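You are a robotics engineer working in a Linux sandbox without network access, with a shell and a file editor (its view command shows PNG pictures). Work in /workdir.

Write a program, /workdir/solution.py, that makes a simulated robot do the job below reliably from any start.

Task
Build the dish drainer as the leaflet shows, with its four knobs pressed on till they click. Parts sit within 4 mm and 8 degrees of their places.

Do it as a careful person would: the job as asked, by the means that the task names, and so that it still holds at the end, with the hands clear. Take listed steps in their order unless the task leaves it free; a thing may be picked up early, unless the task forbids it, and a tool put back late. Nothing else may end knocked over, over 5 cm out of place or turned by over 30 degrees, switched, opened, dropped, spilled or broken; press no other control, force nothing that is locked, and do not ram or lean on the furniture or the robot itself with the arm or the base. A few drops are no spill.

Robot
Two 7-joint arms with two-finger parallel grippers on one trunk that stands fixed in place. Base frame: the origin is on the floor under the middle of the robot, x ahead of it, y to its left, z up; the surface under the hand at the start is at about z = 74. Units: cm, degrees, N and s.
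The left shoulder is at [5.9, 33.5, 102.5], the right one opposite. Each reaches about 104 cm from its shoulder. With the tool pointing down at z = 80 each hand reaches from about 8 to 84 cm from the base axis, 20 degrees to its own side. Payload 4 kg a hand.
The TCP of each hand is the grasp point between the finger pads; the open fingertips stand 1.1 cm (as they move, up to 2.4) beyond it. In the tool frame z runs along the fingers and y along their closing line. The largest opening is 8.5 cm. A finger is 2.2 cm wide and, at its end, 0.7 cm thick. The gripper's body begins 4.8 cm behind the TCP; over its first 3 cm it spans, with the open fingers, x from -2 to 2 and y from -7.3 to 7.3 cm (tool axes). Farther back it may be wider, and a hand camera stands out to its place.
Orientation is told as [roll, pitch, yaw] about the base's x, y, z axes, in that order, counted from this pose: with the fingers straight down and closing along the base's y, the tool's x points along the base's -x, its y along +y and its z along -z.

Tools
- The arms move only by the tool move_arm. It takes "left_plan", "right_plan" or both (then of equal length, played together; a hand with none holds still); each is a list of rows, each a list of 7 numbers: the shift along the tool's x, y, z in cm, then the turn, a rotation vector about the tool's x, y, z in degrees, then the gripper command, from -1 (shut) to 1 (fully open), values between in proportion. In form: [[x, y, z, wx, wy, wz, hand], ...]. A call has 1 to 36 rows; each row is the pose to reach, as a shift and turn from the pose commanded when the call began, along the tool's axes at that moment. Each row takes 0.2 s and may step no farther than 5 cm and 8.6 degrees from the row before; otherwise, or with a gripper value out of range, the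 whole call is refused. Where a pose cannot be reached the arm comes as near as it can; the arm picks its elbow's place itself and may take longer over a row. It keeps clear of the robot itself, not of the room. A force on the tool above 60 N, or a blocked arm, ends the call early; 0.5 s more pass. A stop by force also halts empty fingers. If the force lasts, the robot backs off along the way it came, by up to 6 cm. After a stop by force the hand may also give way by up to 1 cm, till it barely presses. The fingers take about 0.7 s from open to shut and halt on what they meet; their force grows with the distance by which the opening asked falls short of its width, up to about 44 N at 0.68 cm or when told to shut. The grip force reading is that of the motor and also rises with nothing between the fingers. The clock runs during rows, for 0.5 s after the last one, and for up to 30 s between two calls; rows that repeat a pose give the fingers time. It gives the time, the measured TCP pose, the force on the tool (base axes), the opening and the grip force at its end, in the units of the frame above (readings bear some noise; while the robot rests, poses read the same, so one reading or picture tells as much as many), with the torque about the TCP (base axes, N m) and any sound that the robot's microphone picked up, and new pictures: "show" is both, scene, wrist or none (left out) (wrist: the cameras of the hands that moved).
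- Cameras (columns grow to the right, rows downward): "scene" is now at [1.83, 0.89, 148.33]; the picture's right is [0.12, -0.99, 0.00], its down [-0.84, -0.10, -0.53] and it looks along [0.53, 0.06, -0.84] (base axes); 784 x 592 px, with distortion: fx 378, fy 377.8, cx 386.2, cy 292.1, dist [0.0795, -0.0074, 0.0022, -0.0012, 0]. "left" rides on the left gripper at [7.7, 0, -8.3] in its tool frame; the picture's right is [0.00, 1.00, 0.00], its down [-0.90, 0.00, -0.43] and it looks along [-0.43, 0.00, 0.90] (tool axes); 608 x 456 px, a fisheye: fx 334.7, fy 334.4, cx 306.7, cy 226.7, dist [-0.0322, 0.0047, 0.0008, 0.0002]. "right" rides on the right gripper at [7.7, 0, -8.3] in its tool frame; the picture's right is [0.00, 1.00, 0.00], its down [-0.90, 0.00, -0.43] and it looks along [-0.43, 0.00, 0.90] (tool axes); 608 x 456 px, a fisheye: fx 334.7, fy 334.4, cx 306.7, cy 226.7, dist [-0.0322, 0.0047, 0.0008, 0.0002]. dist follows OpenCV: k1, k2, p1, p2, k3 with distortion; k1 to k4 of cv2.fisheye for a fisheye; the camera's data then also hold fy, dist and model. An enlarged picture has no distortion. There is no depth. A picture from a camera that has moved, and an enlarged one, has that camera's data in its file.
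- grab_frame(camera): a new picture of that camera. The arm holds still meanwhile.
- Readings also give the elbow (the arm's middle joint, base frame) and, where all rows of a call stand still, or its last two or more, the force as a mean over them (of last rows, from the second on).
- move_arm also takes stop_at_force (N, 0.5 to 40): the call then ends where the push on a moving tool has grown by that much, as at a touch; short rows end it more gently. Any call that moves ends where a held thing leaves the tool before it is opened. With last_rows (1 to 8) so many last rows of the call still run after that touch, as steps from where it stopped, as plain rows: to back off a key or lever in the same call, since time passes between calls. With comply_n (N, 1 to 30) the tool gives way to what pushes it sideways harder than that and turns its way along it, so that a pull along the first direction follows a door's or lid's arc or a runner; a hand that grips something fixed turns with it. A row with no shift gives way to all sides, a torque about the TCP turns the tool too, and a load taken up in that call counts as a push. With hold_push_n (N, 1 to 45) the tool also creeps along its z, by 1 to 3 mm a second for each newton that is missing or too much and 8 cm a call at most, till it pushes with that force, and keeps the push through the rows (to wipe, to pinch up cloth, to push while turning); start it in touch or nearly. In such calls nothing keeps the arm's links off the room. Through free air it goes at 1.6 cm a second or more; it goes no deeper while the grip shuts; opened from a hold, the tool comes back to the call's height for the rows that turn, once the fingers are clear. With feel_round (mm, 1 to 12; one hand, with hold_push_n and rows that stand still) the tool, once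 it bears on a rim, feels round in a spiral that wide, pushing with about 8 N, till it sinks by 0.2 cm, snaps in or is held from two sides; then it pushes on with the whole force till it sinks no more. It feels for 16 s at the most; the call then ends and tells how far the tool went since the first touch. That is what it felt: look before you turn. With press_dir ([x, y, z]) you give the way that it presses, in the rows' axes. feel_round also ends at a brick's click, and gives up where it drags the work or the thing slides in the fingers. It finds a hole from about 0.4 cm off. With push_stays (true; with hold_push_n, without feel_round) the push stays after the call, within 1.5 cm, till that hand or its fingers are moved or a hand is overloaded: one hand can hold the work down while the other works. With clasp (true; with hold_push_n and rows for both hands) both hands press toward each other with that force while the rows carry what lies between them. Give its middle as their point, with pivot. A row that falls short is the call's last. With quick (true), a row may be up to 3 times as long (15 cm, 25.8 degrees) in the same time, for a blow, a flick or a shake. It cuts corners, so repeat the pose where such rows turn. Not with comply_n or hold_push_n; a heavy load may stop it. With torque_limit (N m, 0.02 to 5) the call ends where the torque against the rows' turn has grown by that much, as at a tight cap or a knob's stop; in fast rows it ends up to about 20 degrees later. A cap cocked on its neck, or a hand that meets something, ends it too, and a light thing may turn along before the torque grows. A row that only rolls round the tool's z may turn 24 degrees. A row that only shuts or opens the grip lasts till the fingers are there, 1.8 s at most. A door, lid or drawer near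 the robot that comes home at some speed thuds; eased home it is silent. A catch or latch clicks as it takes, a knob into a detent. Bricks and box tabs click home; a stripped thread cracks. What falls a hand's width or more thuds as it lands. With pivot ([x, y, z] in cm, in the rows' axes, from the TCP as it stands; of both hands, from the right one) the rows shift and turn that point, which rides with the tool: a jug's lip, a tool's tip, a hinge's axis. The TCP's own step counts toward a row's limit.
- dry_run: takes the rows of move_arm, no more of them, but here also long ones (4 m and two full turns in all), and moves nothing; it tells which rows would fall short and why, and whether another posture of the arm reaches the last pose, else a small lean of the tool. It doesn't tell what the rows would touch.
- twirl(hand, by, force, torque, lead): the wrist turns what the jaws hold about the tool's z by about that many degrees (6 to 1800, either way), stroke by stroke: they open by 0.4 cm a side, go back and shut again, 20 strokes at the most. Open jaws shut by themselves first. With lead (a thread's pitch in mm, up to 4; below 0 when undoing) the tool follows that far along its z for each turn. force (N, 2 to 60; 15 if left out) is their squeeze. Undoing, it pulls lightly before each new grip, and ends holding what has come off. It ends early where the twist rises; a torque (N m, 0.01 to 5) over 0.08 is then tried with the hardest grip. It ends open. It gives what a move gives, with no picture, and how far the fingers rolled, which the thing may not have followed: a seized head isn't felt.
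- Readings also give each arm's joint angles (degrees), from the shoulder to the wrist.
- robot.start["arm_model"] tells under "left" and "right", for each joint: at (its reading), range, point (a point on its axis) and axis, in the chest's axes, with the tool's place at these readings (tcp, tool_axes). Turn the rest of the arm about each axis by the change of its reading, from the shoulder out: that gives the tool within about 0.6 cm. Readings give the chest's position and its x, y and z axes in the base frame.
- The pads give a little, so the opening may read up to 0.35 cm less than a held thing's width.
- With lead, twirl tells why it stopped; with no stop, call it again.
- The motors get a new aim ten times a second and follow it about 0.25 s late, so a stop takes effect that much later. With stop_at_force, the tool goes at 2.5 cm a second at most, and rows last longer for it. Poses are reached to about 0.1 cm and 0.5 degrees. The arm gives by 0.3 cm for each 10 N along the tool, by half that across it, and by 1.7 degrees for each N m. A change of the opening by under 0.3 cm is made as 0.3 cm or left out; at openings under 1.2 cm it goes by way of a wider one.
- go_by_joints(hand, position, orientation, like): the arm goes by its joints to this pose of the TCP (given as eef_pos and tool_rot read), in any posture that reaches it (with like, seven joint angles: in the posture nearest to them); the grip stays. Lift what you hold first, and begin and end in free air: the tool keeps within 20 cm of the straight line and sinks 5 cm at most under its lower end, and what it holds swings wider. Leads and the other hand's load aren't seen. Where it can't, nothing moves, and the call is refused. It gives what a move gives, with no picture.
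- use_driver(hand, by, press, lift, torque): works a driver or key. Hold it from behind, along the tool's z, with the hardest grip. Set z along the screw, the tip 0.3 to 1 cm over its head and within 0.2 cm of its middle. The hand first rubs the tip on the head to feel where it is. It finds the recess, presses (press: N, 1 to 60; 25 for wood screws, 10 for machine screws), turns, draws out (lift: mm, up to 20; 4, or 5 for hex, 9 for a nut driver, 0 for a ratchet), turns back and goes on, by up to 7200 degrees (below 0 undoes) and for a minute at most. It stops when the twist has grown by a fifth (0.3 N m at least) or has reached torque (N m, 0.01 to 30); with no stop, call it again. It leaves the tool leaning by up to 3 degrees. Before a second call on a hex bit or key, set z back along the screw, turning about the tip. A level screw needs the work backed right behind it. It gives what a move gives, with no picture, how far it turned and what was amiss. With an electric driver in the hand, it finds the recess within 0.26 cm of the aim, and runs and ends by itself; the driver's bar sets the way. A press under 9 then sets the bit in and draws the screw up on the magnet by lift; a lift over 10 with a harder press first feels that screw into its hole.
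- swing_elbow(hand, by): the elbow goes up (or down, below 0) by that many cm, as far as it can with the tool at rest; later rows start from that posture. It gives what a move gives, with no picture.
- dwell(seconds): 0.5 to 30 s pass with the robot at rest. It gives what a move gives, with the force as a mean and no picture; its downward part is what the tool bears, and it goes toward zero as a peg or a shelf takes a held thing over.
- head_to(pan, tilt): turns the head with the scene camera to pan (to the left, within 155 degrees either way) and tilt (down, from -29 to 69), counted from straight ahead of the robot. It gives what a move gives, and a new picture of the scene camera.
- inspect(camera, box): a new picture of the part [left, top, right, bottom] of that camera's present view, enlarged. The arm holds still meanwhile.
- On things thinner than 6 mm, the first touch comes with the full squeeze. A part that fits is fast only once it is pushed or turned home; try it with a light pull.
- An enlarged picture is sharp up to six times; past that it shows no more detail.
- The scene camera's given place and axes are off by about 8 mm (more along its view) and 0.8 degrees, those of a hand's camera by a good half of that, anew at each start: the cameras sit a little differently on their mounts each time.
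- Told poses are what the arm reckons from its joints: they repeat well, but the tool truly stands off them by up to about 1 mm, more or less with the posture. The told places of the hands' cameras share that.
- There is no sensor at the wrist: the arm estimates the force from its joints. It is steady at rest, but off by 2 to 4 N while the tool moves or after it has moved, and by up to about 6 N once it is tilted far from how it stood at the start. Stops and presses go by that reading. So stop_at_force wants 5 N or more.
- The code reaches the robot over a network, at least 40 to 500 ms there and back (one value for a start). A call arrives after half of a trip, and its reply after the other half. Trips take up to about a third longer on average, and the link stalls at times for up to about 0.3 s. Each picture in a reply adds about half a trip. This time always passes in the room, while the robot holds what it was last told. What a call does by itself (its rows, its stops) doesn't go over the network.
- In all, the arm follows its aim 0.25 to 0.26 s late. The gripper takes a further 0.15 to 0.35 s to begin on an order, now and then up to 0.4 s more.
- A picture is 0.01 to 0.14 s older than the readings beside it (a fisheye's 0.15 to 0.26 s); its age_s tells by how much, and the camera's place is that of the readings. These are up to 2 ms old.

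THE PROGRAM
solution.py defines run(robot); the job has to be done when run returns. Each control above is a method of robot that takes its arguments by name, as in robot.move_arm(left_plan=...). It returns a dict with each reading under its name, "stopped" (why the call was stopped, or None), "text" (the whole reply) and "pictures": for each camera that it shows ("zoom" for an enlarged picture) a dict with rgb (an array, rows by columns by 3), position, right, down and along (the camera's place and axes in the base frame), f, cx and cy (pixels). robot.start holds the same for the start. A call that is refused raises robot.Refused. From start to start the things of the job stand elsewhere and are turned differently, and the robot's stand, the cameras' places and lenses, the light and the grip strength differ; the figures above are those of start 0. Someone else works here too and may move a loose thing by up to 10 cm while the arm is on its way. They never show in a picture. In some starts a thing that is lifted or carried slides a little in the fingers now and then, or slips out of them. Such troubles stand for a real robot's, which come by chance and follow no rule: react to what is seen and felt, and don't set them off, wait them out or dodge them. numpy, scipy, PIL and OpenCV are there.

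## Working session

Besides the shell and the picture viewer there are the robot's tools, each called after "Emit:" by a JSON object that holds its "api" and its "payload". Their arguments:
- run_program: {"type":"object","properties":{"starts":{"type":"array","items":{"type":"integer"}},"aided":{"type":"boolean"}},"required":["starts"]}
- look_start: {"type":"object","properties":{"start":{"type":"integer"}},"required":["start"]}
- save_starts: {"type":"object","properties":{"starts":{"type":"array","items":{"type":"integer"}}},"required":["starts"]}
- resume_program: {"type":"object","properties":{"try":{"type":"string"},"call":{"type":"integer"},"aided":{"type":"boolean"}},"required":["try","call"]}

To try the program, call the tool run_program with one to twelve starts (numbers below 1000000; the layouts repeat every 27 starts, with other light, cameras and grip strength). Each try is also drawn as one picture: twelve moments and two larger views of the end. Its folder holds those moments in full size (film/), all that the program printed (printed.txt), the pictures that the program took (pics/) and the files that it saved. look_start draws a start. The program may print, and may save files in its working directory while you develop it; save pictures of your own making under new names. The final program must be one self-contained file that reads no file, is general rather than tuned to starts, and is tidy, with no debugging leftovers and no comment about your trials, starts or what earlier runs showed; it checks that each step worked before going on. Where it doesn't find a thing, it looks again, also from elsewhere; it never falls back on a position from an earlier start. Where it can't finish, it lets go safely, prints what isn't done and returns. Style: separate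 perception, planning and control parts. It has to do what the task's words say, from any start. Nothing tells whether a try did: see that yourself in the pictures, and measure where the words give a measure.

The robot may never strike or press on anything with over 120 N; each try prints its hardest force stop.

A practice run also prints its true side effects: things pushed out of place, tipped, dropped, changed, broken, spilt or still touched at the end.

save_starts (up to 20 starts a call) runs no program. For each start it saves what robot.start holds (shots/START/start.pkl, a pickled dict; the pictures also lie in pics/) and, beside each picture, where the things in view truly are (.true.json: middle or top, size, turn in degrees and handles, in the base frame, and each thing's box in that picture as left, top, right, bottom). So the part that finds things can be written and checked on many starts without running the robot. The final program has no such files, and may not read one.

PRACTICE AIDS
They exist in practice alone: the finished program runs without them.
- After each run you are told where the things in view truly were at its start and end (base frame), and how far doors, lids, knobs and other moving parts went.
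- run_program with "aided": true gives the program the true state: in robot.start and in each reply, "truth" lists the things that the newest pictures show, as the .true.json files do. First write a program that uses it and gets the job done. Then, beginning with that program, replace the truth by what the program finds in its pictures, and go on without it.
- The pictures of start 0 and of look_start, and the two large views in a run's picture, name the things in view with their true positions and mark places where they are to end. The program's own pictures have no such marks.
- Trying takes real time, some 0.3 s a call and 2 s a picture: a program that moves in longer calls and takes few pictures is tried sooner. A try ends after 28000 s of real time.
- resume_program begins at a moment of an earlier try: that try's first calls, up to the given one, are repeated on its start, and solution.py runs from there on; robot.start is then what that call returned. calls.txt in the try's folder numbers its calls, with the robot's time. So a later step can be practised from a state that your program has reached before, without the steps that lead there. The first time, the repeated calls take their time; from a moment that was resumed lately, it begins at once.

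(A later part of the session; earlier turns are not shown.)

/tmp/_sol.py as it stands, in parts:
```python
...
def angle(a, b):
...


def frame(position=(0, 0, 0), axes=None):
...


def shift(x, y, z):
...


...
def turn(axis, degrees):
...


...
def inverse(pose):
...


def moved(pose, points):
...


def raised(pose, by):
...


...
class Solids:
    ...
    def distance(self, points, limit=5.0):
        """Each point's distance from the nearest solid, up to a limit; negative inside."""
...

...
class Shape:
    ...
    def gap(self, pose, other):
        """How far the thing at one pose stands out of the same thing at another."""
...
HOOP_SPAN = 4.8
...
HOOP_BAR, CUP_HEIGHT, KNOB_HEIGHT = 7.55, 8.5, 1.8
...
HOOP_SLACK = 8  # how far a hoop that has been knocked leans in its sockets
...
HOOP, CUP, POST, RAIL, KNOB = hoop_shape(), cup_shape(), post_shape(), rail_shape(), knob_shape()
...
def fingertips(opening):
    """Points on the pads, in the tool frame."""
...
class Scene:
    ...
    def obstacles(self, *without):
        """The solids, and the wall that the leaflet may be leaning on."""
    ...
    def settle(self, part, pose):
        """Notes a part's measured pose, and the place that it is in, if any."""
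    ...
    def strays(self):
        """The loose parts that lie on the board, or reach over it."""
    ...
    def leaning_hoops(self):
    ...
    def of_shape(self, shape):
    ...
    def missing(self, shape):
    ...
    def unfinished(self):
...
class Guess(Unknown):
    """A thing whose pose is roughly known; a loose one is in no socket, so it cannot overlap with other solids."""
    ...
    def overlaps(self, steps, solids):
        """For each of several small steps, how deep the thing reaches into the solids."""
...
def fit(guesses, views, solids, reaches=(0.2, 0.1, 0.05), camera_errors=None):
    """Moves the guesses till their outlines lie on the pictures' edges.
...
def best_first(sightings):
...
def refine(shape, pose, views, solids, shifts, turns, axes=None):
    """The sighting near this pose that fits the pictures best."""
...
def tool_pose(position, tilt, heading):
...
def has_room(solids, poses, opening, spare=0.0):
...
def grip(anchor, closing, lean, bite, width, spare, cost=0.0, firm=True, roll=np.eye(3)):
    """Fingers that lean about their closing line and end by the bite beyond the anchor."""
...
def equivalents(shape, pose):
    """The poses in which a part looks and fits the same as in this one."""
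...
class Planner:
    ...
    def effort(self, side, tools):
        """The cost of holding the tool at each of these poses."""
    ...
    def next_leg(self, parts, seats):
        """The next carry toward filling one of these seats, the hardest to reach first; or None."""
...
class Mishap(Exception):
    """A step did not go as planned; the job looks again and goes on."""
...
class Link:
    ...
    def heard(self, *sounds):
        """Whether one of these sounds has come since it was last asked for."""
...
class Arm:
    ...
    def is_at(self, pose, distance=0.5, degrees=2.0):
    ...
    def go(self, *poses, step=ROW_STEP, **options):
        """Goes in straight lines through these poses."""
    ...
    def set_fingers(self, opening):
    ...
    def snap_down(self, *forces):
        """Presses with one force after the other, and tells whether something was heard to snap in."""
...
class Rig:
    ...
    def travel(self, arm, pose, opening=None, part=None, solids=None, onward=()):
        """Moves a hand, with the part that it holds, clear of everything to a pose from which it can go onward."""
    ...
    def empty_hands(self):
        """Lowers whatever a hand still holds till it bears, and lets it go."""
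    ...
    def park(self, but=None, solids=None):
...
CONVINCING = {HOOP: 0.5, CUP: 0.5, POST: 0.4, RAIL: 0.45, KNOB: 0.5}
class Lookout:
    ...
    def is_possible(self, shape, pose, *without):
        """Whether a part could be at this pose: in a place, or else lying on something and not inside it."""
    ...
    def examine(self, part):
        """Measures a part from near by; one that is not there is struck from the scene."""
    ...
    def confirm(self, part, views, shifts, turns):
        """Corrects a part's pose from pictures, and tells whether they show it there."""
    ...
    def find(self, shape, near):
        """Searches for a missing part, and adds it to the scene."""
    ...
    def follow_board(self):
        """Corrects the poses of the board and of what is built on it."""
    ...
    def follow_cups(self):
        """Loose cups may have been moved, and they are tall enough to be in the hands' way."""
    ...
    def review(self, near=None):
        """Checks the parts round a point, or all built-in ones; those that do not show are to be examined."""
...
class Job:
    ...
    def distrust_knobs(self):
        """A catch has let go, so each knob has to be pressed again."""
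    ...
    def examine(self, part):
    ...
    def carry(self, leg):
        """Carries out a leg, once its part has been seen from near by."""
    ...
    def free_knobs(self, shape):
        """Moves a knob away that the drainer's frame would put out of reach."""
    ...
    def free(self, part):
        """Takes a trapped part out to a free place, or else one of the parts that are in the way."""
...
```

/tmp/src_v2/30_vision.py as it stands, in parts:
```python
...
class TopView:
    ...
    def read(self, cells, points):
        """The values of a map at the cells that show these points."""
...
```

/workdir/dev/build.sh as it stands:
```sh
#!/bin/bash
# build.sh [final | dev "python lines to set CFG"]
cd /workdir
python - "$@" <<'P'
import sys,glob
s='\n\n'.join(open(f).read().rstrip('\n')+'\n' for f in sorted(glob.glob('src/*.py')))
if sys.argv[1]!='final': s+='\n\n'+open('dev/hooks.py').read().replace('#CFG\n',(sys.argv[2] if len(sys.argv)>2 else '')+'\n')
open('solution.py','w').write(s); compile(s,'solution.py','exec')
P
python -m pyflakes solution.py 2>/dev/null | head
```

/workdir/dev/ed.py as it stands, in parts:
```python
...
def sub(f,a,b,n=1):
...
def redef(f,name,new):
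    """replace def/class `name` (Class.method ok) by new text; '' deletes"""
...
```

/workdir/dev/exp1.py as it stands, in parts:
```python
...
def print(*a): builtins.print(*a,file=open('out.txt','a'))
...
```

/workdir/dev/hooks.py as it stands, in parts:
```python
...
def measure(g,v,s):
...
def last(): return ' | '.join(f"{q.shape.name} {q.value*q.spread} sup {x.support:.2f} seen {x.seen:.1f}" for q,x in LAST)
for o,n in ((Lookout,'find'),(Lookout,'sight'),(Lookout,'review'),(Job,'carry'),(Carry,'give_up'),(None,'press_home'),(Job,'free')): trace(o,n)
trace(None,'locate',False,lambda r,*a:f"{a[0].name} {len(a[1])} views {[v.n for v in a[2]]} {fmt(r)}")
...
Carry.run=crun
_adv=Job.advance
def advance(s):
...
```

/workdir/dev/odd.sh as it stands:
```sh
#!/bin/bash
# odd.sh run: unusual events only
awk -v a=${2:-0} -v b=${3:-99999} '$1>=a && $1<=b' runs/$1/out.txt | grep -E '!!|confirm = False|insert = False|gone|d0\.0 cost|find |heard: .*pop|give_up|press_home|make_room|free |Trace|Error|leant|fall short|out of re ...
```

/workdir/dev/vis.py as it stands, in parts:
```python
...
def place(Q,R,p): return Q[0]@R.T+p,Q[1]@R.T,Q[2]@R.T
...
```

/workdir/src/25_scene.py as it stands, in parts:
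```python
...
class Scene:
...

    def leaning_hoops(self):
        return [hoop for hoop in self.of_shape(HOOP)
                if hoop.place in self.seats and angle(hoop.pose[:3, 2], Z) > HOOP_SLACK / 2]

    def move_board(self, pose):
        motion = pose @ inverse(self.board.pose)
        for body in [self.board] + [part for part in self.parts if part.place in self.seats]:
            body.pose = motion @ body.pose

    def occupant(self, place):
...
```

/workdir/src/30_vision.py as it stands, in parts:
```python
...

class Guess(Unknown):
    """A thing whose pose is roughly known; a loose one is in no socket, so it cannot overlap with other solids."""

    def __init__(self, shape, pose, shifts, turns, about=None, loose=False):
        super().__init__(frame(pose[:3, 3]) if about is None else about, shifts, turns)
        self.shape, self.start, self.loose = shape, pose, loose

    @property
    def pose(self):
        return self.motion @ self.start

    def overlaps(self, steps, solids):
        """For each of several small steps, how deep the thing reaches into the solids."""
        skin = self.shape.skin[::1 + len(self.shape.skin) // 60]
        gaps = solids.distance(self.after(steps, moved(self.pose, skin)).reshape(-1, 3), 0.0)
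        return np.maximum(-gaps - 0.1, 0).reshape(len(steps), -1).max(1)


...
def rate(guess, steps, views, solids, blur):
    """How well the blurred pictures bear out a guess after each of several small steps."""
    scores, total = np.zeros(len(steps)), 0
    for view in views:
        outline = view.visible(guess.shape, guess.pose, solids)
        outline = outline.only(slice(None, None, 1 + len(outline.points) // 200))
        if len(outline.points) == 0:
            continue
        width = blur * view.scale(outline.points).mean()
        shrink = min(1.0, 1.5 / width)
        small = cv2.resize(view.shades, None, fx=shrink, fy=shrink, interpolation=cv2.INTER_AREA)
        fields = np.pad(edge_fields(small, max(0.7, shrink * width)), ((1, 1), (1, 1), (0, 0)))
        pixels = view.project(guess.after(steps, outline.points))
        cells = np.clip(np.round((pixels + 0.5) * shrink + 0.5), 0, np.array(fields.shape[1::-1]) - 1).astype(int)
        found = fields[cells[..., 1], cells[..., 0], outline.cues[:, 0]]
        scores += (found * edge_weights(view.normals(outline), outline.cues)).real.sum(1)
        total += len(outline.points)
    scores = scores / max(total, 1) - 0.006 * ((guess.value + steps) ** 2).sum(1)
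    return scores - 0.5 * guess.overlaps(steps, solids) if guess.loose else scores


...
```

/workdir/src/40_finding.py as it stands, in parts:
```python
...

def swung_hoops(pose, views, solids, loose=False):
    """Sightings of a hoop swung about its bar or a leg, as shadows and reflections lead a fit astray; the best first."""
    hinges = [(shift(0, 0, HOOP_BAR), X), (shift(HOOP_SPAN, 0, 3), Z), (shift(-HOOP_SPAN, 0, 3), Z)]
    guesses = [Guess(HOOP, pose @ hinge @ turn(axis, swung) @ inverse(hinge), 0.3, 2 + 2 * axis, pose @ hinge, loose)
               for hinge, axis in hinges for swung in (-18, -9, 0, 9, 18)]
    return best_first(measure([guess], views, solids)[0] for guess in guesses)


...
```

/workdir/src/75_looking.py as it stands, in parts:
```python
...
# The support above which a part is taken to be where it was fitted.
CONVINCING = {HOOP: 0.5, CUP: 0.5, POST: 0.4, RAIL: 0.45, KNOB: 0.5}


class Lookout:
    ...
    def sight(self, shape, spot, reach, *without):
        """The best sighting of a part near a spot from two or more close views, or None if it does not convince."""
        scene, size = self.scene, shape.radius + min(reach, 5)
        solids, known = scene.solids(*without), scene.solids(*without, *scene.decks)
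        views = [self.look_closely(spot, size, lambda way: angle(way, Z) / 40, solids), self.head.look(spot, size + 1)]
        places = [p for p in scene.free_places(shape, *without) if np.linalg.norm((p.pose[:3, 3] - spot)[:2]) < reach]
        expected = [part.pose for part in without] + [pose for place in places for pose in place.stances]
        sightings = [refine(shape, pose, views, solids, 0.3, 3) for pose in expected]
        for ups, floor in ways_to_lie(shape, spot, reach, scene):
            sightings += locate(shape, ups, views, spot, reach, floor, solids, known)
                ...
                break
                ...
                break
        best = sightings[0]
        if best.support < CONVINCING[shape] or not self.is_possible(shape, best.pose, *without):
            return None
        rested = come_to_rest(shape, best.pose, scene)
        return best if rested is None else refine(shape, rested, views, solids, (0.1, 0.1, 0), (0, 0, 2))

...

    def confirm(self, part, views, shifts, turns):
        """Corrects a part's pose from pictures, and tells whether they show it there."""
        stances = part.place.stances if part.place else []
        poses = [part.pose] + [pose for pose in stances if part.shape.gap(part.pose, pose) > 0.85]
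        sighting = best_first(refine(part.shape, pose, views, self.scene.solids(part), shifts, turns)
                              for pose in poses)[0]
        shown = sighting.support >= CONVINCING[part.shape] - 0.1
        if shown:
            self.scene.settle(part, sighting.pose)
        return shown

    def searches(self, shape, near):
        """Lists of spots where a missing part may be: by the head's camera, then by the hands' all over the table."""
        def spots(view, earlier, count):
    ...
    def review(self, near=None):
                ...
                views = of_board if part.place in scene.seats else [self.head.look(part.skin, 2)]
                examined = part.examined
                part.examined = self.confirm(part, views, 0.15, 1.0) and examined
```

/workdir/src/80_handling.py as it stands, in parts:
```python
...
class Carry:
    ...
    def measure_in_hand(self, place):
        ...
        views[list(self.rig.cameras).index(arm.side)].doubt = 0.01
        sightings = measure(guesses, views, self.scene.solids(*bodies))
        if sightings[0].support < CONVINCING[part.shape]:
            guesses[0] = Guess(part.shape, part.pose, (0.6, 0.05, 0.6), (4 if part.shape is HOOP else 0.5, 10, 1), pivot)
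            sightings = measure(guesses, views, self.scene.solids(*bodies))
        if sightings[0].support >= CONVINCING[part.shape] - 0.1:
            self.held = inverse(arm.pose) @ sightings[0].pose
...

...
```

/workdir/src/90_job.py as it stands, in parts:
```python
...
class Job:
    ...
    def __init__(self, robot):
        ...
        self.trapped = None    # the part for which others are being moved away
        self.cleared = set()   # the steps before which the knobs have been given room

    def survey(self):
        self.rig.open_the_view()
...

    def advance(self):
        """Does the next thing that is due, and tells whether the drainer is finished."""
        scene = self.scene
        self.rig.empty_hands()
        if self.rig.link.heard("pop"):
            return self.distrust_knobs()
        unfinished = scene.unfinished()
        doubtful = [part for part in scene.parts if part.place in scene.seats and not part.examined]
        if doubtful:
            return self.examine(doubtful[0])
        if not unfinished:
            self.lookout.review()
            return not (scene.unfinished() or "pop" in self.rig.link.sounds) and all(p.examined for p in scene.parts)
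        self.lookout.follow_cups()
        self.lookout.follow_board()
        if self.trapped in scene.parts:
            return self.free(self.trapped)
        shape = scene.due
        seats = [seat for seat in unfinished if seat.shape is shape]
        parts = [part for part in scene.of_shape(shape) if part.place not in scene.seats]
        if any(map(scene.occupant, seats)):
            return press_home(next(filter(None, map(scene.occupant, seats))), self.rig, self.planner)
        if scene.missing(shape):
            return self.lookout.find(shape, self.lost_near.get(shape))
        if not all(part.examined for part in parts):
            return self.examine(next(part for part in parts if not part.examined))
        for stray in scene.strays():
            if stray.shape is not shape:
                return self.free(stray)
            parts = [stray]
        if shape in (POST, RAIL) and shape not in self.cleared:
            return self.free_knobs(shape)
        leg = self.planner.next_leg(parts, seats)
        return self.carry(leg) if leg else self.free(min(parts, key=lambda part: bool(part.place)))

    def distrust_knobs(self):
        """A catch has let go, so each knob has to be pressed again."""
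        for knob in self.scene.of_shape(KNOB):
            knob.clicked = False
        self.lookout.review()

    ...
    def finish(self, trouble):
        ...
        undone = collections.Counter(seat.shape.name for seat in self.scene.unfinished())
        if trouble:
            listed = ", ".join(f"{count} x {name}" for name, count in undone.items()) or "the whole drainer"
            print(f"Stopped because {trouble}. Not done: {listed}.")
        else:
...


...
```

```bash
cd /workdir; cat > /tmp/e.py <<'P'
exec(open('/workdir/dev/ed.py').read())
redef('30','Guess','''class Guess(Unknown):
    """A thing whose pose is roughly known."""

    def __init__(self, shape, pose, shifts, turns, about=None):
        super().__init__(frame(pose[:3, 3]) if about is None else about, shifts, turns)
        self.shape, self.start = shape, pose

    @property
    def pose(self):
        return self.motion @ self.start
''')
sub('30','''    scores = scores / max(total, 1) - 0.006 * ((guess.value + steps) ** 2).sum(1)
    return scores - 0.5 * guess.overlaps(steps, solids) if guess.loose else scores
''','''    return scores / max(total, 1) - 0.006 * ((guess.value + steps) ** 2).sum(1)
''')
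redef('40','swung_hoops','''def swung_hoops(pose, views, solids):
    """Sightings of a hoop swung about its bar or a leg, the best first: its shadows and gleams can mislead a fit."""
    hinges = [(shift(0, 0, HOOP_BAR), X), (shift(HOOP_SPAN, 0, 3), Z), (shift(-HOOP_SPAN, 0, 3), Z)]
    guesses = [Guess(HOOP, pose @ hinge @ turn(axis, by) @ inverse(hinge), 0.3, 2 + 2 * axis, pose @ hinge)
               for hinge, axis in hinges for by in (-18, -9, 0, 9, 18)]
    return best_first(measure([guess], views, solids)[0] for guess in guesses)
''')
sub('75','''KNOB: 0.5}
''','''KNOB: 0.5}
SURE_OF_HOOP = 0.63  # below this a hoop may be fitted to its shadow or its neighbours
''')
sub('75','''        best = sightings[0]
        if best.support''','''        best = sightings[0]
        if shape is HOOP:
            best = best_first([best] + [sighting for sighting in swung_hoops(best.pose, views, solids)
                                        if self.is_possible(shape, sighting.pose, *without)])[0]
        if best.support''')
redef('75','Lookout.confirm','''    def confirm(self, part, views, shifts, turns):
        """Corrects a part's pose from pictures, and tells whether they show it there."""
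        shape, solids, stances = part.shape, self.scene.solids(part), part.place.stances if part.place else []
        poses = [part.pose] + [pose for pose in stances if shape.gap(part.pose, pose) > 0.85]
        sighting = best_first(refine(shape, pose, views, solids, shifts, turns) for pose in poses)[0]
        if shape is HOOP and sighting.support < SURE_OF_HOOP:
            rival = swung_hoops(part.pose, views, solids)[0]
            sighting = rival if rival.support > max(sighting.support + 0.1, SURE_OF_HOOP - 0.05) else sighting
        shown = sighting.support >= CONVINCING[shape] - 0.1
        if shown:
            self.scene.settle(part, sighting.pose)
        return shown
''')
sub('75','''                examined = part.examined
                part.examined = self.confirm(part, views, 0.15, 1.0) and examined''','''                examined, place = part.examined, part.place
                part.examined = self.confirm(part, views, 0.15, 1.0) and examined and part.place is place''')
sub('80','''        sightings = measure(guesses, views, self.scene.solids(*bodies))
        if sightings[0].support < CONVINCING[part.shape]:
            guesses[0] = Guess(part.shape, part.pose, (0.6, 0.05, 0.6), (4 if part.shape is HOOP else 0.5, 10, 1), pivot)
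            sightings = measure(guesses, views, self.scene.solids(*bodies))
''','''        solids = self.scene.solids(*bodies)
        sightings = measure(guesses, views, solids)
        if sightings[0].support < (SURE_OF_HOOP if part.shape is HOOP else CONVINCING[part.shape]):
            guesses[0] = Guess(part.shape, part.pose, (0.6, 0.05, 0.6), (0.5, 10, 1), pivot)
            if part.shape is HOOP:
                others = self.scene.solids(part)
                found = measure(guesses[:1], views, others) + swung_hoops(part.pose, views, others)
                guesses[0] = Guess(HOOP, best_first(found)[0].pose, 0.1, 1, pivot)
            sightings = measure(guesses, views, solids)
''')
redef('80','press_home','''def come_to(rig, planner, tools, opening, solids):
    """Brings the fingers to 3 cm above the easiest of these tool poses, and gives that arm and that pose."""
    choices = sorted((cost, side, i) for side in rig.arms for i, cost in enumerate(planner.effort(side, tools)))
    roomy = ((rig.arms[side], tools[i]) for cost, side, i in choices
             if np.isfinite(cost) and has_room(solids, [tools[i]], opening))
    for arm, tool in itertools.islice(roomy, 6):
        with contextlib.suppress(Mishap):
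            rig.park(but=arm)
            rig.travel(arm, raised(tool, 3), opening, onward=[tool])
            return arm, tool
    raise Mishap("no hand gets there")


def press_home(knob, rig, planner):
    """Presses a knob that sits on its pin down with the lowest part of the shut fingers."""
    def tip(tool):
        points = moved(tool, fingertips(0))
        return points[points[:, 2] < points[:, 2].min() + 0.05].mean(0)

    tools = [tool_pose((0, 0, 0), 0 * X, heading) @ turn(Y, lean)
             for heading in range(0, 360, 15) for lean in (0, 15, -15, 30, -30)]
    over = moved(knob.pose, KNOB_HEIGHT * Z) + 0.7 * Z
    arm, tool = come_to(rig, planner, np.array([frame(over - tip(tool)) @ tool for tool in tools]), 0,
                        rig.scene.obstacles())
    arm.go(raised(tool, 0.8))
    arm.go(raised(tool, -1.4), step=0.25, stop_at_force=8)
    snapped = arm.snap_down(20, 38)
    rise = tip(arm.pose)[2] - moved(knob.place.pose, KNOB_HEIGHT * Z)[2]
    arm.go(raised(tool, 5))
    knob.clicked = knob.examined = snapped or abs(rise) < 0.35


def straighten(hoop, rig, planner):
    """Sets a hoop upright that leans in its sockets, by shutting the fingers where its bar should be."""
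    scene, opening = rig.scene, 3.3
    tools = [pose @ grip((0, 0, HOOP_BAR), Y, lean, 0.5, opening, 0).tool
             for pose in equivalents(HOOP, hoop.place.pose) for lean in (0, 15, -15, 30, -30)]
    arm, tool = come_to(rig, planner, np.array(tools), opening, scene.obstacles(*scene.of_shape(HOOP)))
    arm.go(tool, step=0.5, stop_at_force=8)
    if arm.is_at(tool, 0.35):
        arm.set_fingers(0)
        arm.set_fingers(2.4)
    arm.go(raised(tool, 5))
''')
sub('25','''    def leaning_hoops(self):
        return [hoop for hoop in self.of_shape(HOOP)
                if hoop.place in self.seats and angle(hoop.pose[:3, 2], Z) > HOOP_SLACK / 2]
''','''    def leaning_hoops(self):
        """The hoops that lean in their sockets, first those toward which no other leans."""
        def elbow_room(hoop):
            bar = moved(hoop.place.pose, HOOP_BAR * Z)
            return self.solids(hoop).distance(bar[None])[0]

        return sorted((hoop for hoop in self.of_shape(HOOP) if hoop.place in self.seats
                       and angle(hoop.pose[:3, 2], Z) > HOOP_SLACK / 2), key=elbow_room, reverse=True)
''')
redef('90','Job.advance','''    def advance(self):
        """Does the next thing that is due, and tells whether the drainer is finished."""
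        scene = self.scene
        self.rig.empty_hands()
        if self.rig.link.heard("pop"):
            return self.distrust_knobs()
        if scene.missing(scene.due):
            return self.lookout.find(scene.due, self.lost_near.get(scene.due))
        for part in scene.strays() + [part for part in scene.parts if part.place in scene.seats]:
            if not part.examined:
                return self.examine(part)
        if not scene.strays():
            for hoop in scene.leaning_hoops():
                if self.straightened[hoop.place] < 3:
                    return self.straighten(hoop)
        if scene.due:
            return self.do_step(scene.due)
        self.lookout.review()
        return self.is_finished()

    def is_finished(self):
        scene = self.scene
        return (not scene.unfinished() and "pop" not in self.rig.link.sounds
                and all(part.examined for part in scene.parts)
                and all(self.straightened[hoop.place] >= 3 for hoop in scene.leaning_hoops()))

    def do_step(self, shape):
        """Does the next thing toward building in the parts of this shape."""
        scene = self.scene
        self.lookout.follow_cups()
        self.lookout.follow_board()
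        if self.trapped in scene.parts:
            return self.free(self.trapped)
        seats = [seat for seat in scene.unfinished() if seat.shape is shape]
        parts = [part for part in scene.of_shape(shape) if part.place not in scene.seats]
        for knob in filter(None, map(scene.occupant, seats)):
            return press_home(knob, self.rig, self.planner)
        if scene.missing(shape):
            return None
        for part in parts:
            if not part.examined:
                return self.examine(part)
        for stray in scene.strays():
            if stray.shape is not shape:
                return self.free(stray)
            parts = [stray]
        if shape in (POST, RAIL) and shape not in self.cleared:
            return self.free_knobs(shape)
        leg = self.planner.next_leg(parts, seats)
        return self.carry(leg) if leg else self.free(min(parts, key=lambda part: bool(part.place)))

    def straighten(self, hoop):
        self.straightened[hoop.place] += 1
        straighten(hoop, self.rig, self.planner)
        self.lookout.review()
''')
sub('90','''        self.cleared = set()   # the steps before which the knobs have been given room
''','''        self.cleared = set()   # the steps before which the knobs have been given room
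        self.straightened = collections.Counter()  # the tries at each hoop's seat
''')
sub('90','''        if trouble:
            listed''','''        undone.update("setting a hoop upright" for _ in self.scene.leaning_hoops())
        if trouble or undone:
            listed''')
sub('90','''print(f"Stopped because {trouble}. Not done: {listed}.")''','''print(f"Not done: {listed}." + (f" Stopped because {trouble}." if trouble else ""))''')
sub('dev/hooks.py',"(Job,'free')","(Job,'free'),(Job,'straighten')")
sub('dev/odd.sh','press_home|','press_home|straighten|')
P
python /tmp/e.py; dev/build.sh dev "CFG.update(drops={'hoop':.2,'cup':.3,'post':.25,'rail':.25,'knob':.25},seed=2,fakepop=3)"
```

```text
(no output)
```

Emit:
{"api": "run_program", "payload": {"starts": [114,115,125,130,132,109,110,111], "aided": true}}

```text
start 114: the program ran to its end; ended at 700 s after 412 calls; force stops 0; side effects: none; picture: runs/021_start114/film.png
truly, at the start (base frame, cm): drip board middle [61.3, 8.5, 75.9], turned -88.0 degrees; plate hoop middle [51.9, 49.4, 79.3], turned -86.0 degrees; plate hoop middle [52.2, 44.9, 79.3], turned -86.0 degrees; plate hoop middle [52.5, 40.4, 79.3], turned -86.0 degrees; plate hoop middle [52.8, 35.9, 79.3], turned -86.0 degrees; plate hoop middle [53.1, 31.5, 79.3], turned -86.0 degrees; cutlery cup middle [70.3, 52.4, 79.4], turned 100.0 degrees; cutlery cup middle [66.3, 30.2, 79.4], turned 74.0 degrees; corner post middle [49.0, -13.4, 80.2], turned -90.0 degrees; corner post middle [56.0, -13.4, 80.2], turned -90.0 degrees; corner post middle [63.0, -13.3, 80.2], turned -90.0 degrees; corner post middle [70.0, -13.3, 80.2], turned -90.0 degrees; side rail middle [59.6, -25.9, 76.5], turned 0.0 degrees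; side rail middle [59.7, -31.7, 76.5], turned 0.0 degrees; post knob middle [44.5, -1.6, 74.9], turned -39.0 degrees; post knob middle [46.0, 6.8, 74.9], turned -115.0 degrees
truly, at the end (base frame, cm): drip board middle [61.3, 8.5, 75.9], turned -88.0 degrees; plate hoop middle [61.0, 20.3, 79.7], turned -88.0 degrees; plate hoop middle [61.1, 17.1, 79.7], turned -88.0 degrees; plate hoop middle [61.2, 13.9, 79.7], turned -88.0 degrees; plate hoop middle [61.3, 10.7, 79.7], turned -88.0 degrees; plate hoop middle [61.4, 7.5, 79.7], turned -88.0 degrees; cutlery cup middle [58.0, 0.1, 79.8], turned 51.0 degrees; cutlery cup middle [65.3, 0.4, 79.8], turned 68.0 degrees; corner post middle [70.2, 22.5, 80.6], turned -44.0 degrees; corner post middle [51.7, 22.0, 80.6], turned -73.0 degrees; corner post middle [56.1, -8.8, 79.0], turned -86.0 degrees; corner post middle [70.9, -5.0, 80.6], turned -90.0 degrees; side rail middle [59.6, -25.9, 76.5], turned 0.0 degrees; side rail middle [59.7, -31.7, 76.5], turned 0.0 degrees; post knob middle [44.5, -1.6, 74.9], turned -39.0 degrees; post knob middle [46.0, 6.8, 74.9], turned -115.0 degrees
Not done: 1 x post, 2 x rail, 4 x knob. Stopped because a post lies where no hand can take it.
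calls 412 secs 909

start 115: the program ran to its end; ended at 3522 s after 1658 calls; force stops 0; side effects: none; picture: runs/021_start115/film.png
truly, at the start (base frame, cm): drip board middle [50.9, 9.6, 75.9], turned -93.0 degrees; plate hoop middle [42.5, 50.9, 79.3], turned -91.0 degrees; plate hoop middle [42.4, 46.4, 79.3], turned -91.0 degrees; plate hoop middle [42.3, 41.9, 79.3], turned -91.0 degrees; plate hoop middle [42.2, 37.4, 79.3], turned -91.0 degrees; plate hoop middle [42.1, 32.9, 79.3], turned -91.0 degrees; cutlery cup middle [60.4, 53.4, 79.4], turned 180.0 degrees; cutlery cup middle [53.6, 33.9, 79.4], turned -63.0 degrees; corner post middle [39.4, -13.5, 80.2], turned -90.0 degrees; corner post middle [46.4, -13.5, 80.2], turned -90.0 degrees; corner post middle [53.4, -13.5, 80.2], turned -90.0 degrees; corner post middle [60.4, -13.5, 80.2], turned -90.0 degrees; side rail middle [49.9, -26.0, 76.5], turned 0.0 degrees; side rail middle [49.9, -31.8, 76.5], turned 0.0 degrees; post knob middle [43.5, -37.2, 74.9], turned -88.0 degrees; post knob middle [35.6, 10.2, 74.9], turned -92.0 degrees
truly, at the end (base frame, cm): drip board middle [50.9, 9.6, 75.9], turned -93.0 degrees; plate hoop middle [51.7, 21.3, 79.7], turned -93.0 degrees; plate hoop middle [51.5, 18.1, 79.7], turned -93.0 degrees; plate hoop middle [51.2, 14.9, 79.7], turned -93.0 degrees; plate hoop middle [51.1, 11.8, 79.7], turned -93.0 degrees; plate hoop middle [50.8, 8.6, 79.7], turned -93.0 degrees; cutlery cup middle [46.9, 1.5, 79.8], turned 119.0 degrees; cutlery cup middle [54.0, 1.1, 79.8], turned -92.0 degrees; corner post middle [40.9, -3.6, 80.6], turned -93.0 degrees; corner post middle [42.5, 23.9, 80.6], turned -63.0 degrees;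 corner post middle [60.9, 22.8, 80.6], turned -64.0 degrees; corner post middle [59.3, -4.7, 80.6], turned -78.0 degrees; side rail middle [60.1, 9.1, 83.9], turned 87.0 degrees; side rail middle [41.6, 10.2, 83.9], turned 87.0 degrees; post knob middle [43.5, -37.2, 74.9], turned -88.0 degrees; post knob middle [35.6, 10.2, 74.9], turned -92.0 degrees
Not done: 3 x knob. Stopped because too much has gone wrong.
calls 1658 secs 3961

start 125: the program ran to its end; ended at 378 s after 203 calls; force stops 0; side effects: none; picture: runs/021_start125/film.png
truly, at the start (base frame, cm): drip board middle [60.1, 3.5, 75.9], turned -88.0 degrees; plate hoop middle [49.9, 43.5, 79.3], turned -88.0 degrees; plate hoop middle [50.1, 39.0, 79.3], turned -88.0 degrees; plate hoop middle [50.2, 34.5, 79.3], turned -88.0 degrees; plate hoop middle [50.3, 30.0, 79.3], turned -88.0 degrees; plate hoop middle [50.5, 25.5, 79.3], turned -88.0 degrees; cutlery cup middle [47.6, 53.3, 78.2], turned -110.0 degrees; cutlery cup middle [68.1, 30.9, 79.4], turned -75.0 degrees; corner post middle [49.4, -18.5, 80.2], turned -90.0 degrees; corner post middle [56.4, -18.5, 80.2], turned -90.0 degrees; corner post middle [63.4, -18.5, 80.2], turned -90.0 degrees; corner post middle [70.4, -18.5, 80.2], turned -90.0 degrees; side rail middle [59.9, -31.0, 76.5], turned 0.0 degrees; side rail middle [59.9, -36.8, 76.5], turned 0.0 degrees; post knob middle [44.5, -5.2, 74.9], turned -125.0 degrees; post knob middle [60.5, -42.4, 75.1], turned 1.0 degrees
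truly, at the end (base frame, cm): drip board middle [60.1, 3.5, 75.9], turned -88.0 degrees; plate hoop middle [59.8, 12.0, 79.7], turned -88.0 degrees; plate hoop middle [59.9, 8.8, 79.7], turned -89.0 degrees; plate hoop middle [57.7, 16.9, 76.1], turned -90.0 degrees; plate hoop middle [60.1, 5.7, 79.7], turned -88.0 degrees; plate hoop middle [60.2, 2.4, 79.7], turned -88.0 degrees; cutlery cup middle [47.6, 53.3, 78.2], turned -110.0 degrees; cutlery cup middle [68.1, 30.9, 79.4], turned -75.0 degrees; corner post middle [49.4, -18.5, 80.2], turned -90.0 degrees; corner post middle [56.4, -18.5, 80.2], turned -90.0 degrees; corner post middle [63.4, -18.5, 80.2], turned -90.0 degrees; corner post middle [70.4, -18.5, 80.2], turned -90.0 degrees; side rail middle [59.9, -31.0, 76.5], turned 0.0 degrees; side rail middle [59.9, -36.8, 76.5], turned 0.0 degrees; post knob middle [44.5, -5.2, 74.9], turned -125.0 degrees; post knob middle [60.5, -42.4, 75.1], turned 1.0 degrees
Not done: 1 x hoop, 2 x cup, 4 x post, 2 x rail, 4 x knob. Stopped because a hoop lies where no hand can take it.
calls 203 secs 575

start 130: the program ran to its end; ended at 419 s after 200 calls; force stops 0; side effects: none; picture: runs/021_start130/film.png
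truly, at the start (base frame, cm): drip board middle [51.2, -2.3, 75.9], turned -89.0 degrees; plate hoop middle [43.1, 40.2, 79.3], turned -91.0 degrees; plate hoop middle [43.0, 35.7, 79.3], turned -91.0 degrees; plate hoop middle [42.9, 31.2, 79.3], turned -91.0 degrees; plate hoop middle [42.8, 26.7, 79.3], turned -91.0 degrees; plate hoop middle [42.7, 22.2, 79.3], turned -91.0 degrees; cutlery cup middle [56.7, 40.6, 79.4], turned 40.0 degrees; cutlery cup middle [55.8, 20.2, 79.4], turned 64.0 degrees; corner post middle [39.4, -23.5, 80.2], turned -90.0 degrees; corner post middle [46.4, -23.5, 80.2], turned -90.0 degrees; corner post middle [53.4, -23.5, 80.2], turned -90.0 degrees; corner post middle [60.4, -23.5, 80.2], turned -90.0 degrees; side rail middle [49.9, -36.0, 76.5], turned 0.0 degrees; side rail middle [49.9, -41.8, 76.5], turned 0.0 degrees; post knob middle [36.8, -5.2, 74.9], turned -94.0 degrees; post knob middle [33.5, -11.1, 74.9], turned -156.0 degrees
truly, at the end (base frame, cm): drip board middle [51.2, -2.3, 75.9], turned -89.0 degrees; plate hoop middle [51.1, 6.4, 79.7], turned -89.0 degrees; plate hoop middle [51.9, 13.2, 76.2], turned -89.0 degrees; plate hoop middle [51.1, 3.2, 79.7], turned -89.0 degrees; plate hoop middle [51.3, -0.1, 79.7], turned -89.0 degrees; plate hoop middle [51.2, -3.3, 79.7], turned -90.0 degrees; cutlery cup middle [56.7, 40.6, 79.4], turned 40.0 degrees; cutlery cup middle [55.8, 20.2, 79.4], turned 64.0 degrees; corner post middle [39.4, -23.5, 80.2], turned -90.0 degrees; corner post middle [46.4, -23.5, 80.2], turned -90.0 degrees; corner post middle [53.4, -23.5, 80.2], turned -90.0 degrees; corner post middle [60.4, -23.5, 80.2], turned -90.0 degrees; side rail middle [49.9, -36.0, 76.5],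 turned 0.0 degrees; side rail middle [49.9, -41.8, 76.5], turned 0.0 degrees; post knob middle [36.8, -5.2, 74.9], turned -94.0 degrees; post knob middle [33.5, -11.1, 74.9], turned -156.0 degrees
Not done: 1 x hoop, 2 x cup, 4 x post, 2 x rail, 4 x knob. Stopped because a hoop lies where no hand can take it.
calls 200 secs 575

start 132: the program ran to its end; ended at 3547 s after 1556 calls; force stops 0; side effects: none; picture: runs/021_start132/film.png
truly, at the start (base frame, cm): drip board middle [54.8, 8.6, 75.9], turned -87.0 degrees; plate hoop middle [48.1, 51.7, 79.3], turned -93.0 degrees; plate hoop middle [47.9, 47.2, 79.3], turned -93.0 degrees; plate hoop middle [47.6, 42.7, 79.3], turned -93.0 degrees; plate hoop middle [47.4, 38.2, 79.3], turned -93.0 degrees; plate hoop middle [47.2, 33.7, 79.3], turned -93.0 degrees; cutlery cup middle [58.2, 51.8, 79.4], turned 85.0 degrees; cutlery cup middle [59.5, 31.9, 79.4], turned -156.0 degrees; corner post middle [44.4, -13.5, 80.2], turned -90.0 degrees; corner post middle [51.4, -13.5, 80.2], turned -90.0 degrees; corner post middle [58.4, -13.5, 80.2], turned -90.0 degrees; corner post middle [65.4, -13.5, 80.2], turned -90.0 degrees; side rail middle [54.9, -26.0, 76.5], turned 0.0 degrees; side rail middle [54.9, -31.8, 76.5], turned 0.0 degrees; post knob middle [74.3, -16.0, 74.9], turned -111.0 degrees; post knob middle [39.1, -17.4, 76.1], turned -70.0 degrees
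truly, at the end (base frame, cm): drip board middle [54.8, 8.6, 75.9], turned -87.0 degrees; plate hoop middle [54.2, 20.4, 79.7], turned -87.0 degrees; plate hoop middle [54.3, 17.2, 79.7], turned -87.0 degrees; plate hoop middle [54.4, 14.0, 79.7], turned -87.0 degrees; plate hoop middle [54.7, 10.8, 79.7], turned -86.0 degrees; plate hoop middle [54.8, 7.5, 79.7], turned -87.0 degrees; cutlery cup middle [51.6, 0.1, 79.8], turned 20.0 degrees; cutlery cup middle [58.9, 0.5, 79.8], turned 172.0 degrees; corner post middle [44.8, 21.9, 80.6], turned -73.0 degrees; corner post middle [63.2, 22.9, 80.6], turned -58.0 degrees; corner post middle [46.2, -5.6, 80.6], turned -75.0 degrees; corner post middle [64.7, -4.7, 80.6], turned -87.0 degrees; side rail middle [63.9, 9.2, 83.9], turned -87.0 degrees; side rail middle [45.5, 8.2, 83.9], turned 93.0 degrees; post knob middle [74.3, -16.0, 74.9], turned -111.0 degrees; post knob middle [63.2, 22.9, 85.3], turned -37.0 degrees
Not done: 3 x knob. Stopped because too much has gone wrong.
calls 1556 secs 4791

start 109: the program ran to its end; ended at 971 s after 705 calls; force stops 0; side effects: none; picture: runs/021_start109/film.png
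truly, at the start (base frame, cm): drip board middle [41.4, 9.0, 75.9], turned -90.0 degrees; plate hoop middle [30.9, 50.8, 79.3], turned -87.0 degrees; plate hoop middle [31.1, 46.3, 79.3], turned -87.0 degrees; plate hoop middle [31.3, 41.8, 79.3], turned -87.0 degrees; plate hoop middle [31.6, 37.3, 79.3], turned -87.0 degrees; plate hoop middle [31.8, 32.8, 79.3], turned -87.0 degrees; cutlery cup middle [49.8, 51.3, 79.4], turned -129.0 degrees; cutlery cup middle [44.4, 31.6, 79.4], turned 153.0 degrees; corner post middle [29.4, -13.5, 80.2], turned -90.0 degrees; corner post middle [36.4, -13.5, 80.2], turned -90.0 degrees; corner post middle [43.4, -13.5, 80.2], turned -90.0 degrees; corner post middle [50.4, -13.5, 80.2], turned -90.0 degrees; side rail middle [39.9, -26.0, 76.5], turned 0.0 degrees; side rail middle [39.9, -31.8, 76.5], turned 0.0 degrees; post knob middle [29.3, -8.3, 75.1], turned -36.0 degrees; post knob middle [19.9, -4.2, 74.9], turned 24.0 degrees
truly, at the end (base frame, cm): drip board middle [41.4, 9.0, 75.9], turned -90.0 degrees; plate hoop middle [41.4, 11.2, 79.7], turned -90.0 degrees; plate hoop middle [41.4, 20.8, 79.7], turned -90.0 degrees; plate hoop middle [41.4, 17.6, 79.7], turned -90.0 degrees; plate hoop middle [41.4, 14.4, 79.7], turned -89.0 degrees; plate hoop middle [41.4, 8.1, 79.7], turned -90.0 degrees; cutlery cup middle [37.8, 0.7, 79.8], turned -172.0 degrees; cutlery cup middle [45.0, 0.7, 79.8], turned 118.0 degrees; corner post middle [32.2, -4.8, 80.6], turned -89.0 degrees; corner post middle [32.2, 22.8, 80.6], turned -75.0 degrees; corner post middle [50.6, -4.8, 80.6], turned -92.0 degrees; corner post middle [50.6, 22.8, 80.6], turned -60.0 degrees; side rail middle [50.6, 9.0, 83.9], turned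 -90.0 degrees; side rail middle [32.1, 9.0, 83.9], turned 90.0 degrees; post knob middle [32.2, -4.8, 85.3], turned 35.0 degrees; post knob middle [50.6, 22.8, 85.3], turned 95.0 degrees
The drainer is built, and its four knobs have clicked.
calls 705 secs 1307

start 110: the program ran to its end; ended at 581 s after 463 calls; force stops 0; side effects: none; picture: runs/021_start110/film.png
truly, at the start (base frame, cm): drip board middle [48.0, 7.6, 75.9], turned -93.0 degrees; plate hoop middle [37.7, 48.2, 79.3], turned -88.0 degrees; plate hoop middle [37.9, 43.7, 79.3], turned -88.0 degrees; plate hoop middle [38.1, 39.2, 79.3], turned -88.0 degrees; plate hoop middle [38.3, 34.7, 79.3], turned -88.0 degrees; plate hoop middle [38.5, 30.2, 79.3], turned -88.0 degrees; cutlery cup middle [32.7, 57.5, 78.2], turned 124.0 degrees; cutlery cup middle [53.8, 29.2, 79.4], turned 36.0 degrees; corner post middle [34.4, -13.8, 80.2], turned -91.0 degrees; corner post middle [41.4, -13.8, 80.2], turned -91.0 degrees; corner post middle [48.4, -13.9, 80.2], turned -91.0 degrees; corner post middle [55.4, -14.0, 80.2], turned -91.0 degrees; side rail middle [44.8, -26.4, 76.5], turned -1.0 degrees; side rail middle [44.8, -32.2, 76.5], turned -1.0 degrees; post knob middle [28.0, 10.8, 74.9], turned -25.0 degrees; post knob middle [43.3, -40.7, 74.9], turned 172.0 degrees
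truly, at the end (base frame, cm): drip board middle [48.0, 7.6, 75.9], turned -93.0 degrees; plate hoop middle [48.6, 19.4, 79.7], turned -93.0 degrees; plate hoop middle [48.4, 16.2, 79.7], turned -93.0 degrees; plate hoop middle [48.2, 13.0, 79.7], turned -92.0 degrees; plate hoop middle [48.1, 9.8, 79.7], turned -93.0 degrees; plate hoop middle [47.9, 6.6, 79.7], turned -92.0 degrees; cutlery cup middle [44.1, -0.5, 79.8], turned 170.0 degrees; cutlery cup middle [51.3, -0.8, 79.8], turned 9.0 degrees; corner post middle [35.0, -2.6, 74.8], turned -1.0 degrees; corner post middle [57.9, 21.0, 80.6], turned -63.0 degrees; corner post middle [56.7, -6.6, 80.6], turned -97.0 degrees; corner post middle [39.5, 21.9, 80.6], turned -48.0 degrees; side rail middle [44.8, -26.4, 76.5], turned -1.0 degrees; side rail middle [44.8, -32.2, 76.5], turned -1.0 degrees; post knob middle [28.0, 10.8, 74.9], turned -25.0 degrees; post knob middle [43.3, -40.7, 74.9], turned 172.0 degrees
Not done: 1 x post, 2 x rail, 4 x knob. Stopped because a post lies where no hand can take it.
calls 463 secs 823

start 111: the program ran to its end; ended at 673 s after 397 calls; force stops 0; side effects: none; picture: runs/021_start111/film.png
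truly, at the start (base frame, cm): drip board middle [50.9, 4.2, 75.9], turned -96.0 degrees; plate hoop middle [43.5, 45.0, 79.3], turned -92.0 degrees; plate hoop middle [43.4, 40.5, 79.3], turned -92.0 degrees; plate hoop middle [43.2, 36.0, 79.3], turned -92.0 degrees; plate hoop middle [43.1, 31.5, 79.3], turned -92.0 degrees; plate hoop middle [42.9, 27.0, 79.3], turned -92.0 degrees; cutlery cup middle [56.2, 50.9, 78.2], turned -60.0 degrees; cutlery cup middle [53.8, 33.4, 79.4], turned 45.0 degrees; corner post middle [39.4, -18.5, 80.2], turned -90.0 degrees; corner post middle [46.4, -18.5, 80.2], turned -90.0 degrees; corner post middle [53.4, -18.5, 80.2], turned -90.0 degrees; corner post middle [60.4, -18.5, 80.2], turned -90.0 degrees; side rail middle [49.9, -31.0, 76.5], turned 0.0 degrees; side rail middle [49.9, -36.8, 76.5], turned 0.0 degrees; post knob middle [33.0, -11.9, 74.9], turned 44.0 degrees; post knob middle [68.2, -24.4, 74.9], turned -157.0 degrees
truly, at the end (base frame, cm): drip board middle [50.9, 4.2, 75.9], turned -96.0 degrees; plate hoop middle [52.1, 16.0, 79.7], turned -96.0 degrees; plate hoop middle [51.8, 12.8, 79.7], turned -96.0 degrees; plate hoop middle [51.5, 9.5, 79.7], turned -96.0 degrees; plate hoop middle [51.2, 6.3, 79.7], turned -96.0 degrees; plate hoop middle [50.8, 3.2, 79.7], turned -96.0 degrees; cutlery cup middle [46.5, -3.7, 79.8], turned -122.0 degrees; cutlery cup middle [53.7, -4.5, 79.8], turned 11.0 degrees; corner post middle [43.1, 18.9, 80.6], turned -66.0 degrees; corner post middle [61.5, 17.0, 80.6], turned -65.0 degrees; corner post middle [50.8, -16.5, 80.2], turned -99.0 degrees; corner post middle [58.7, -10.4, 80.6], turned -80.0 degrees; side rail middle [49.9, -31.0, 76.5], turned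 0.0 degrees; side rail middle [49.9, -36.8, 76.5], turned 0.0 degrees; post knob middle [33.0, -11.9, 74.9], turned 44.0 degrees; post knob middle [68.2, -24.4, 74.9], turned -157.0 degrees
Not done: 1 x post, 2 x rail, 4 x knob. Stopped because a post lies where no hand can take it.
calls 397 secs 854
```

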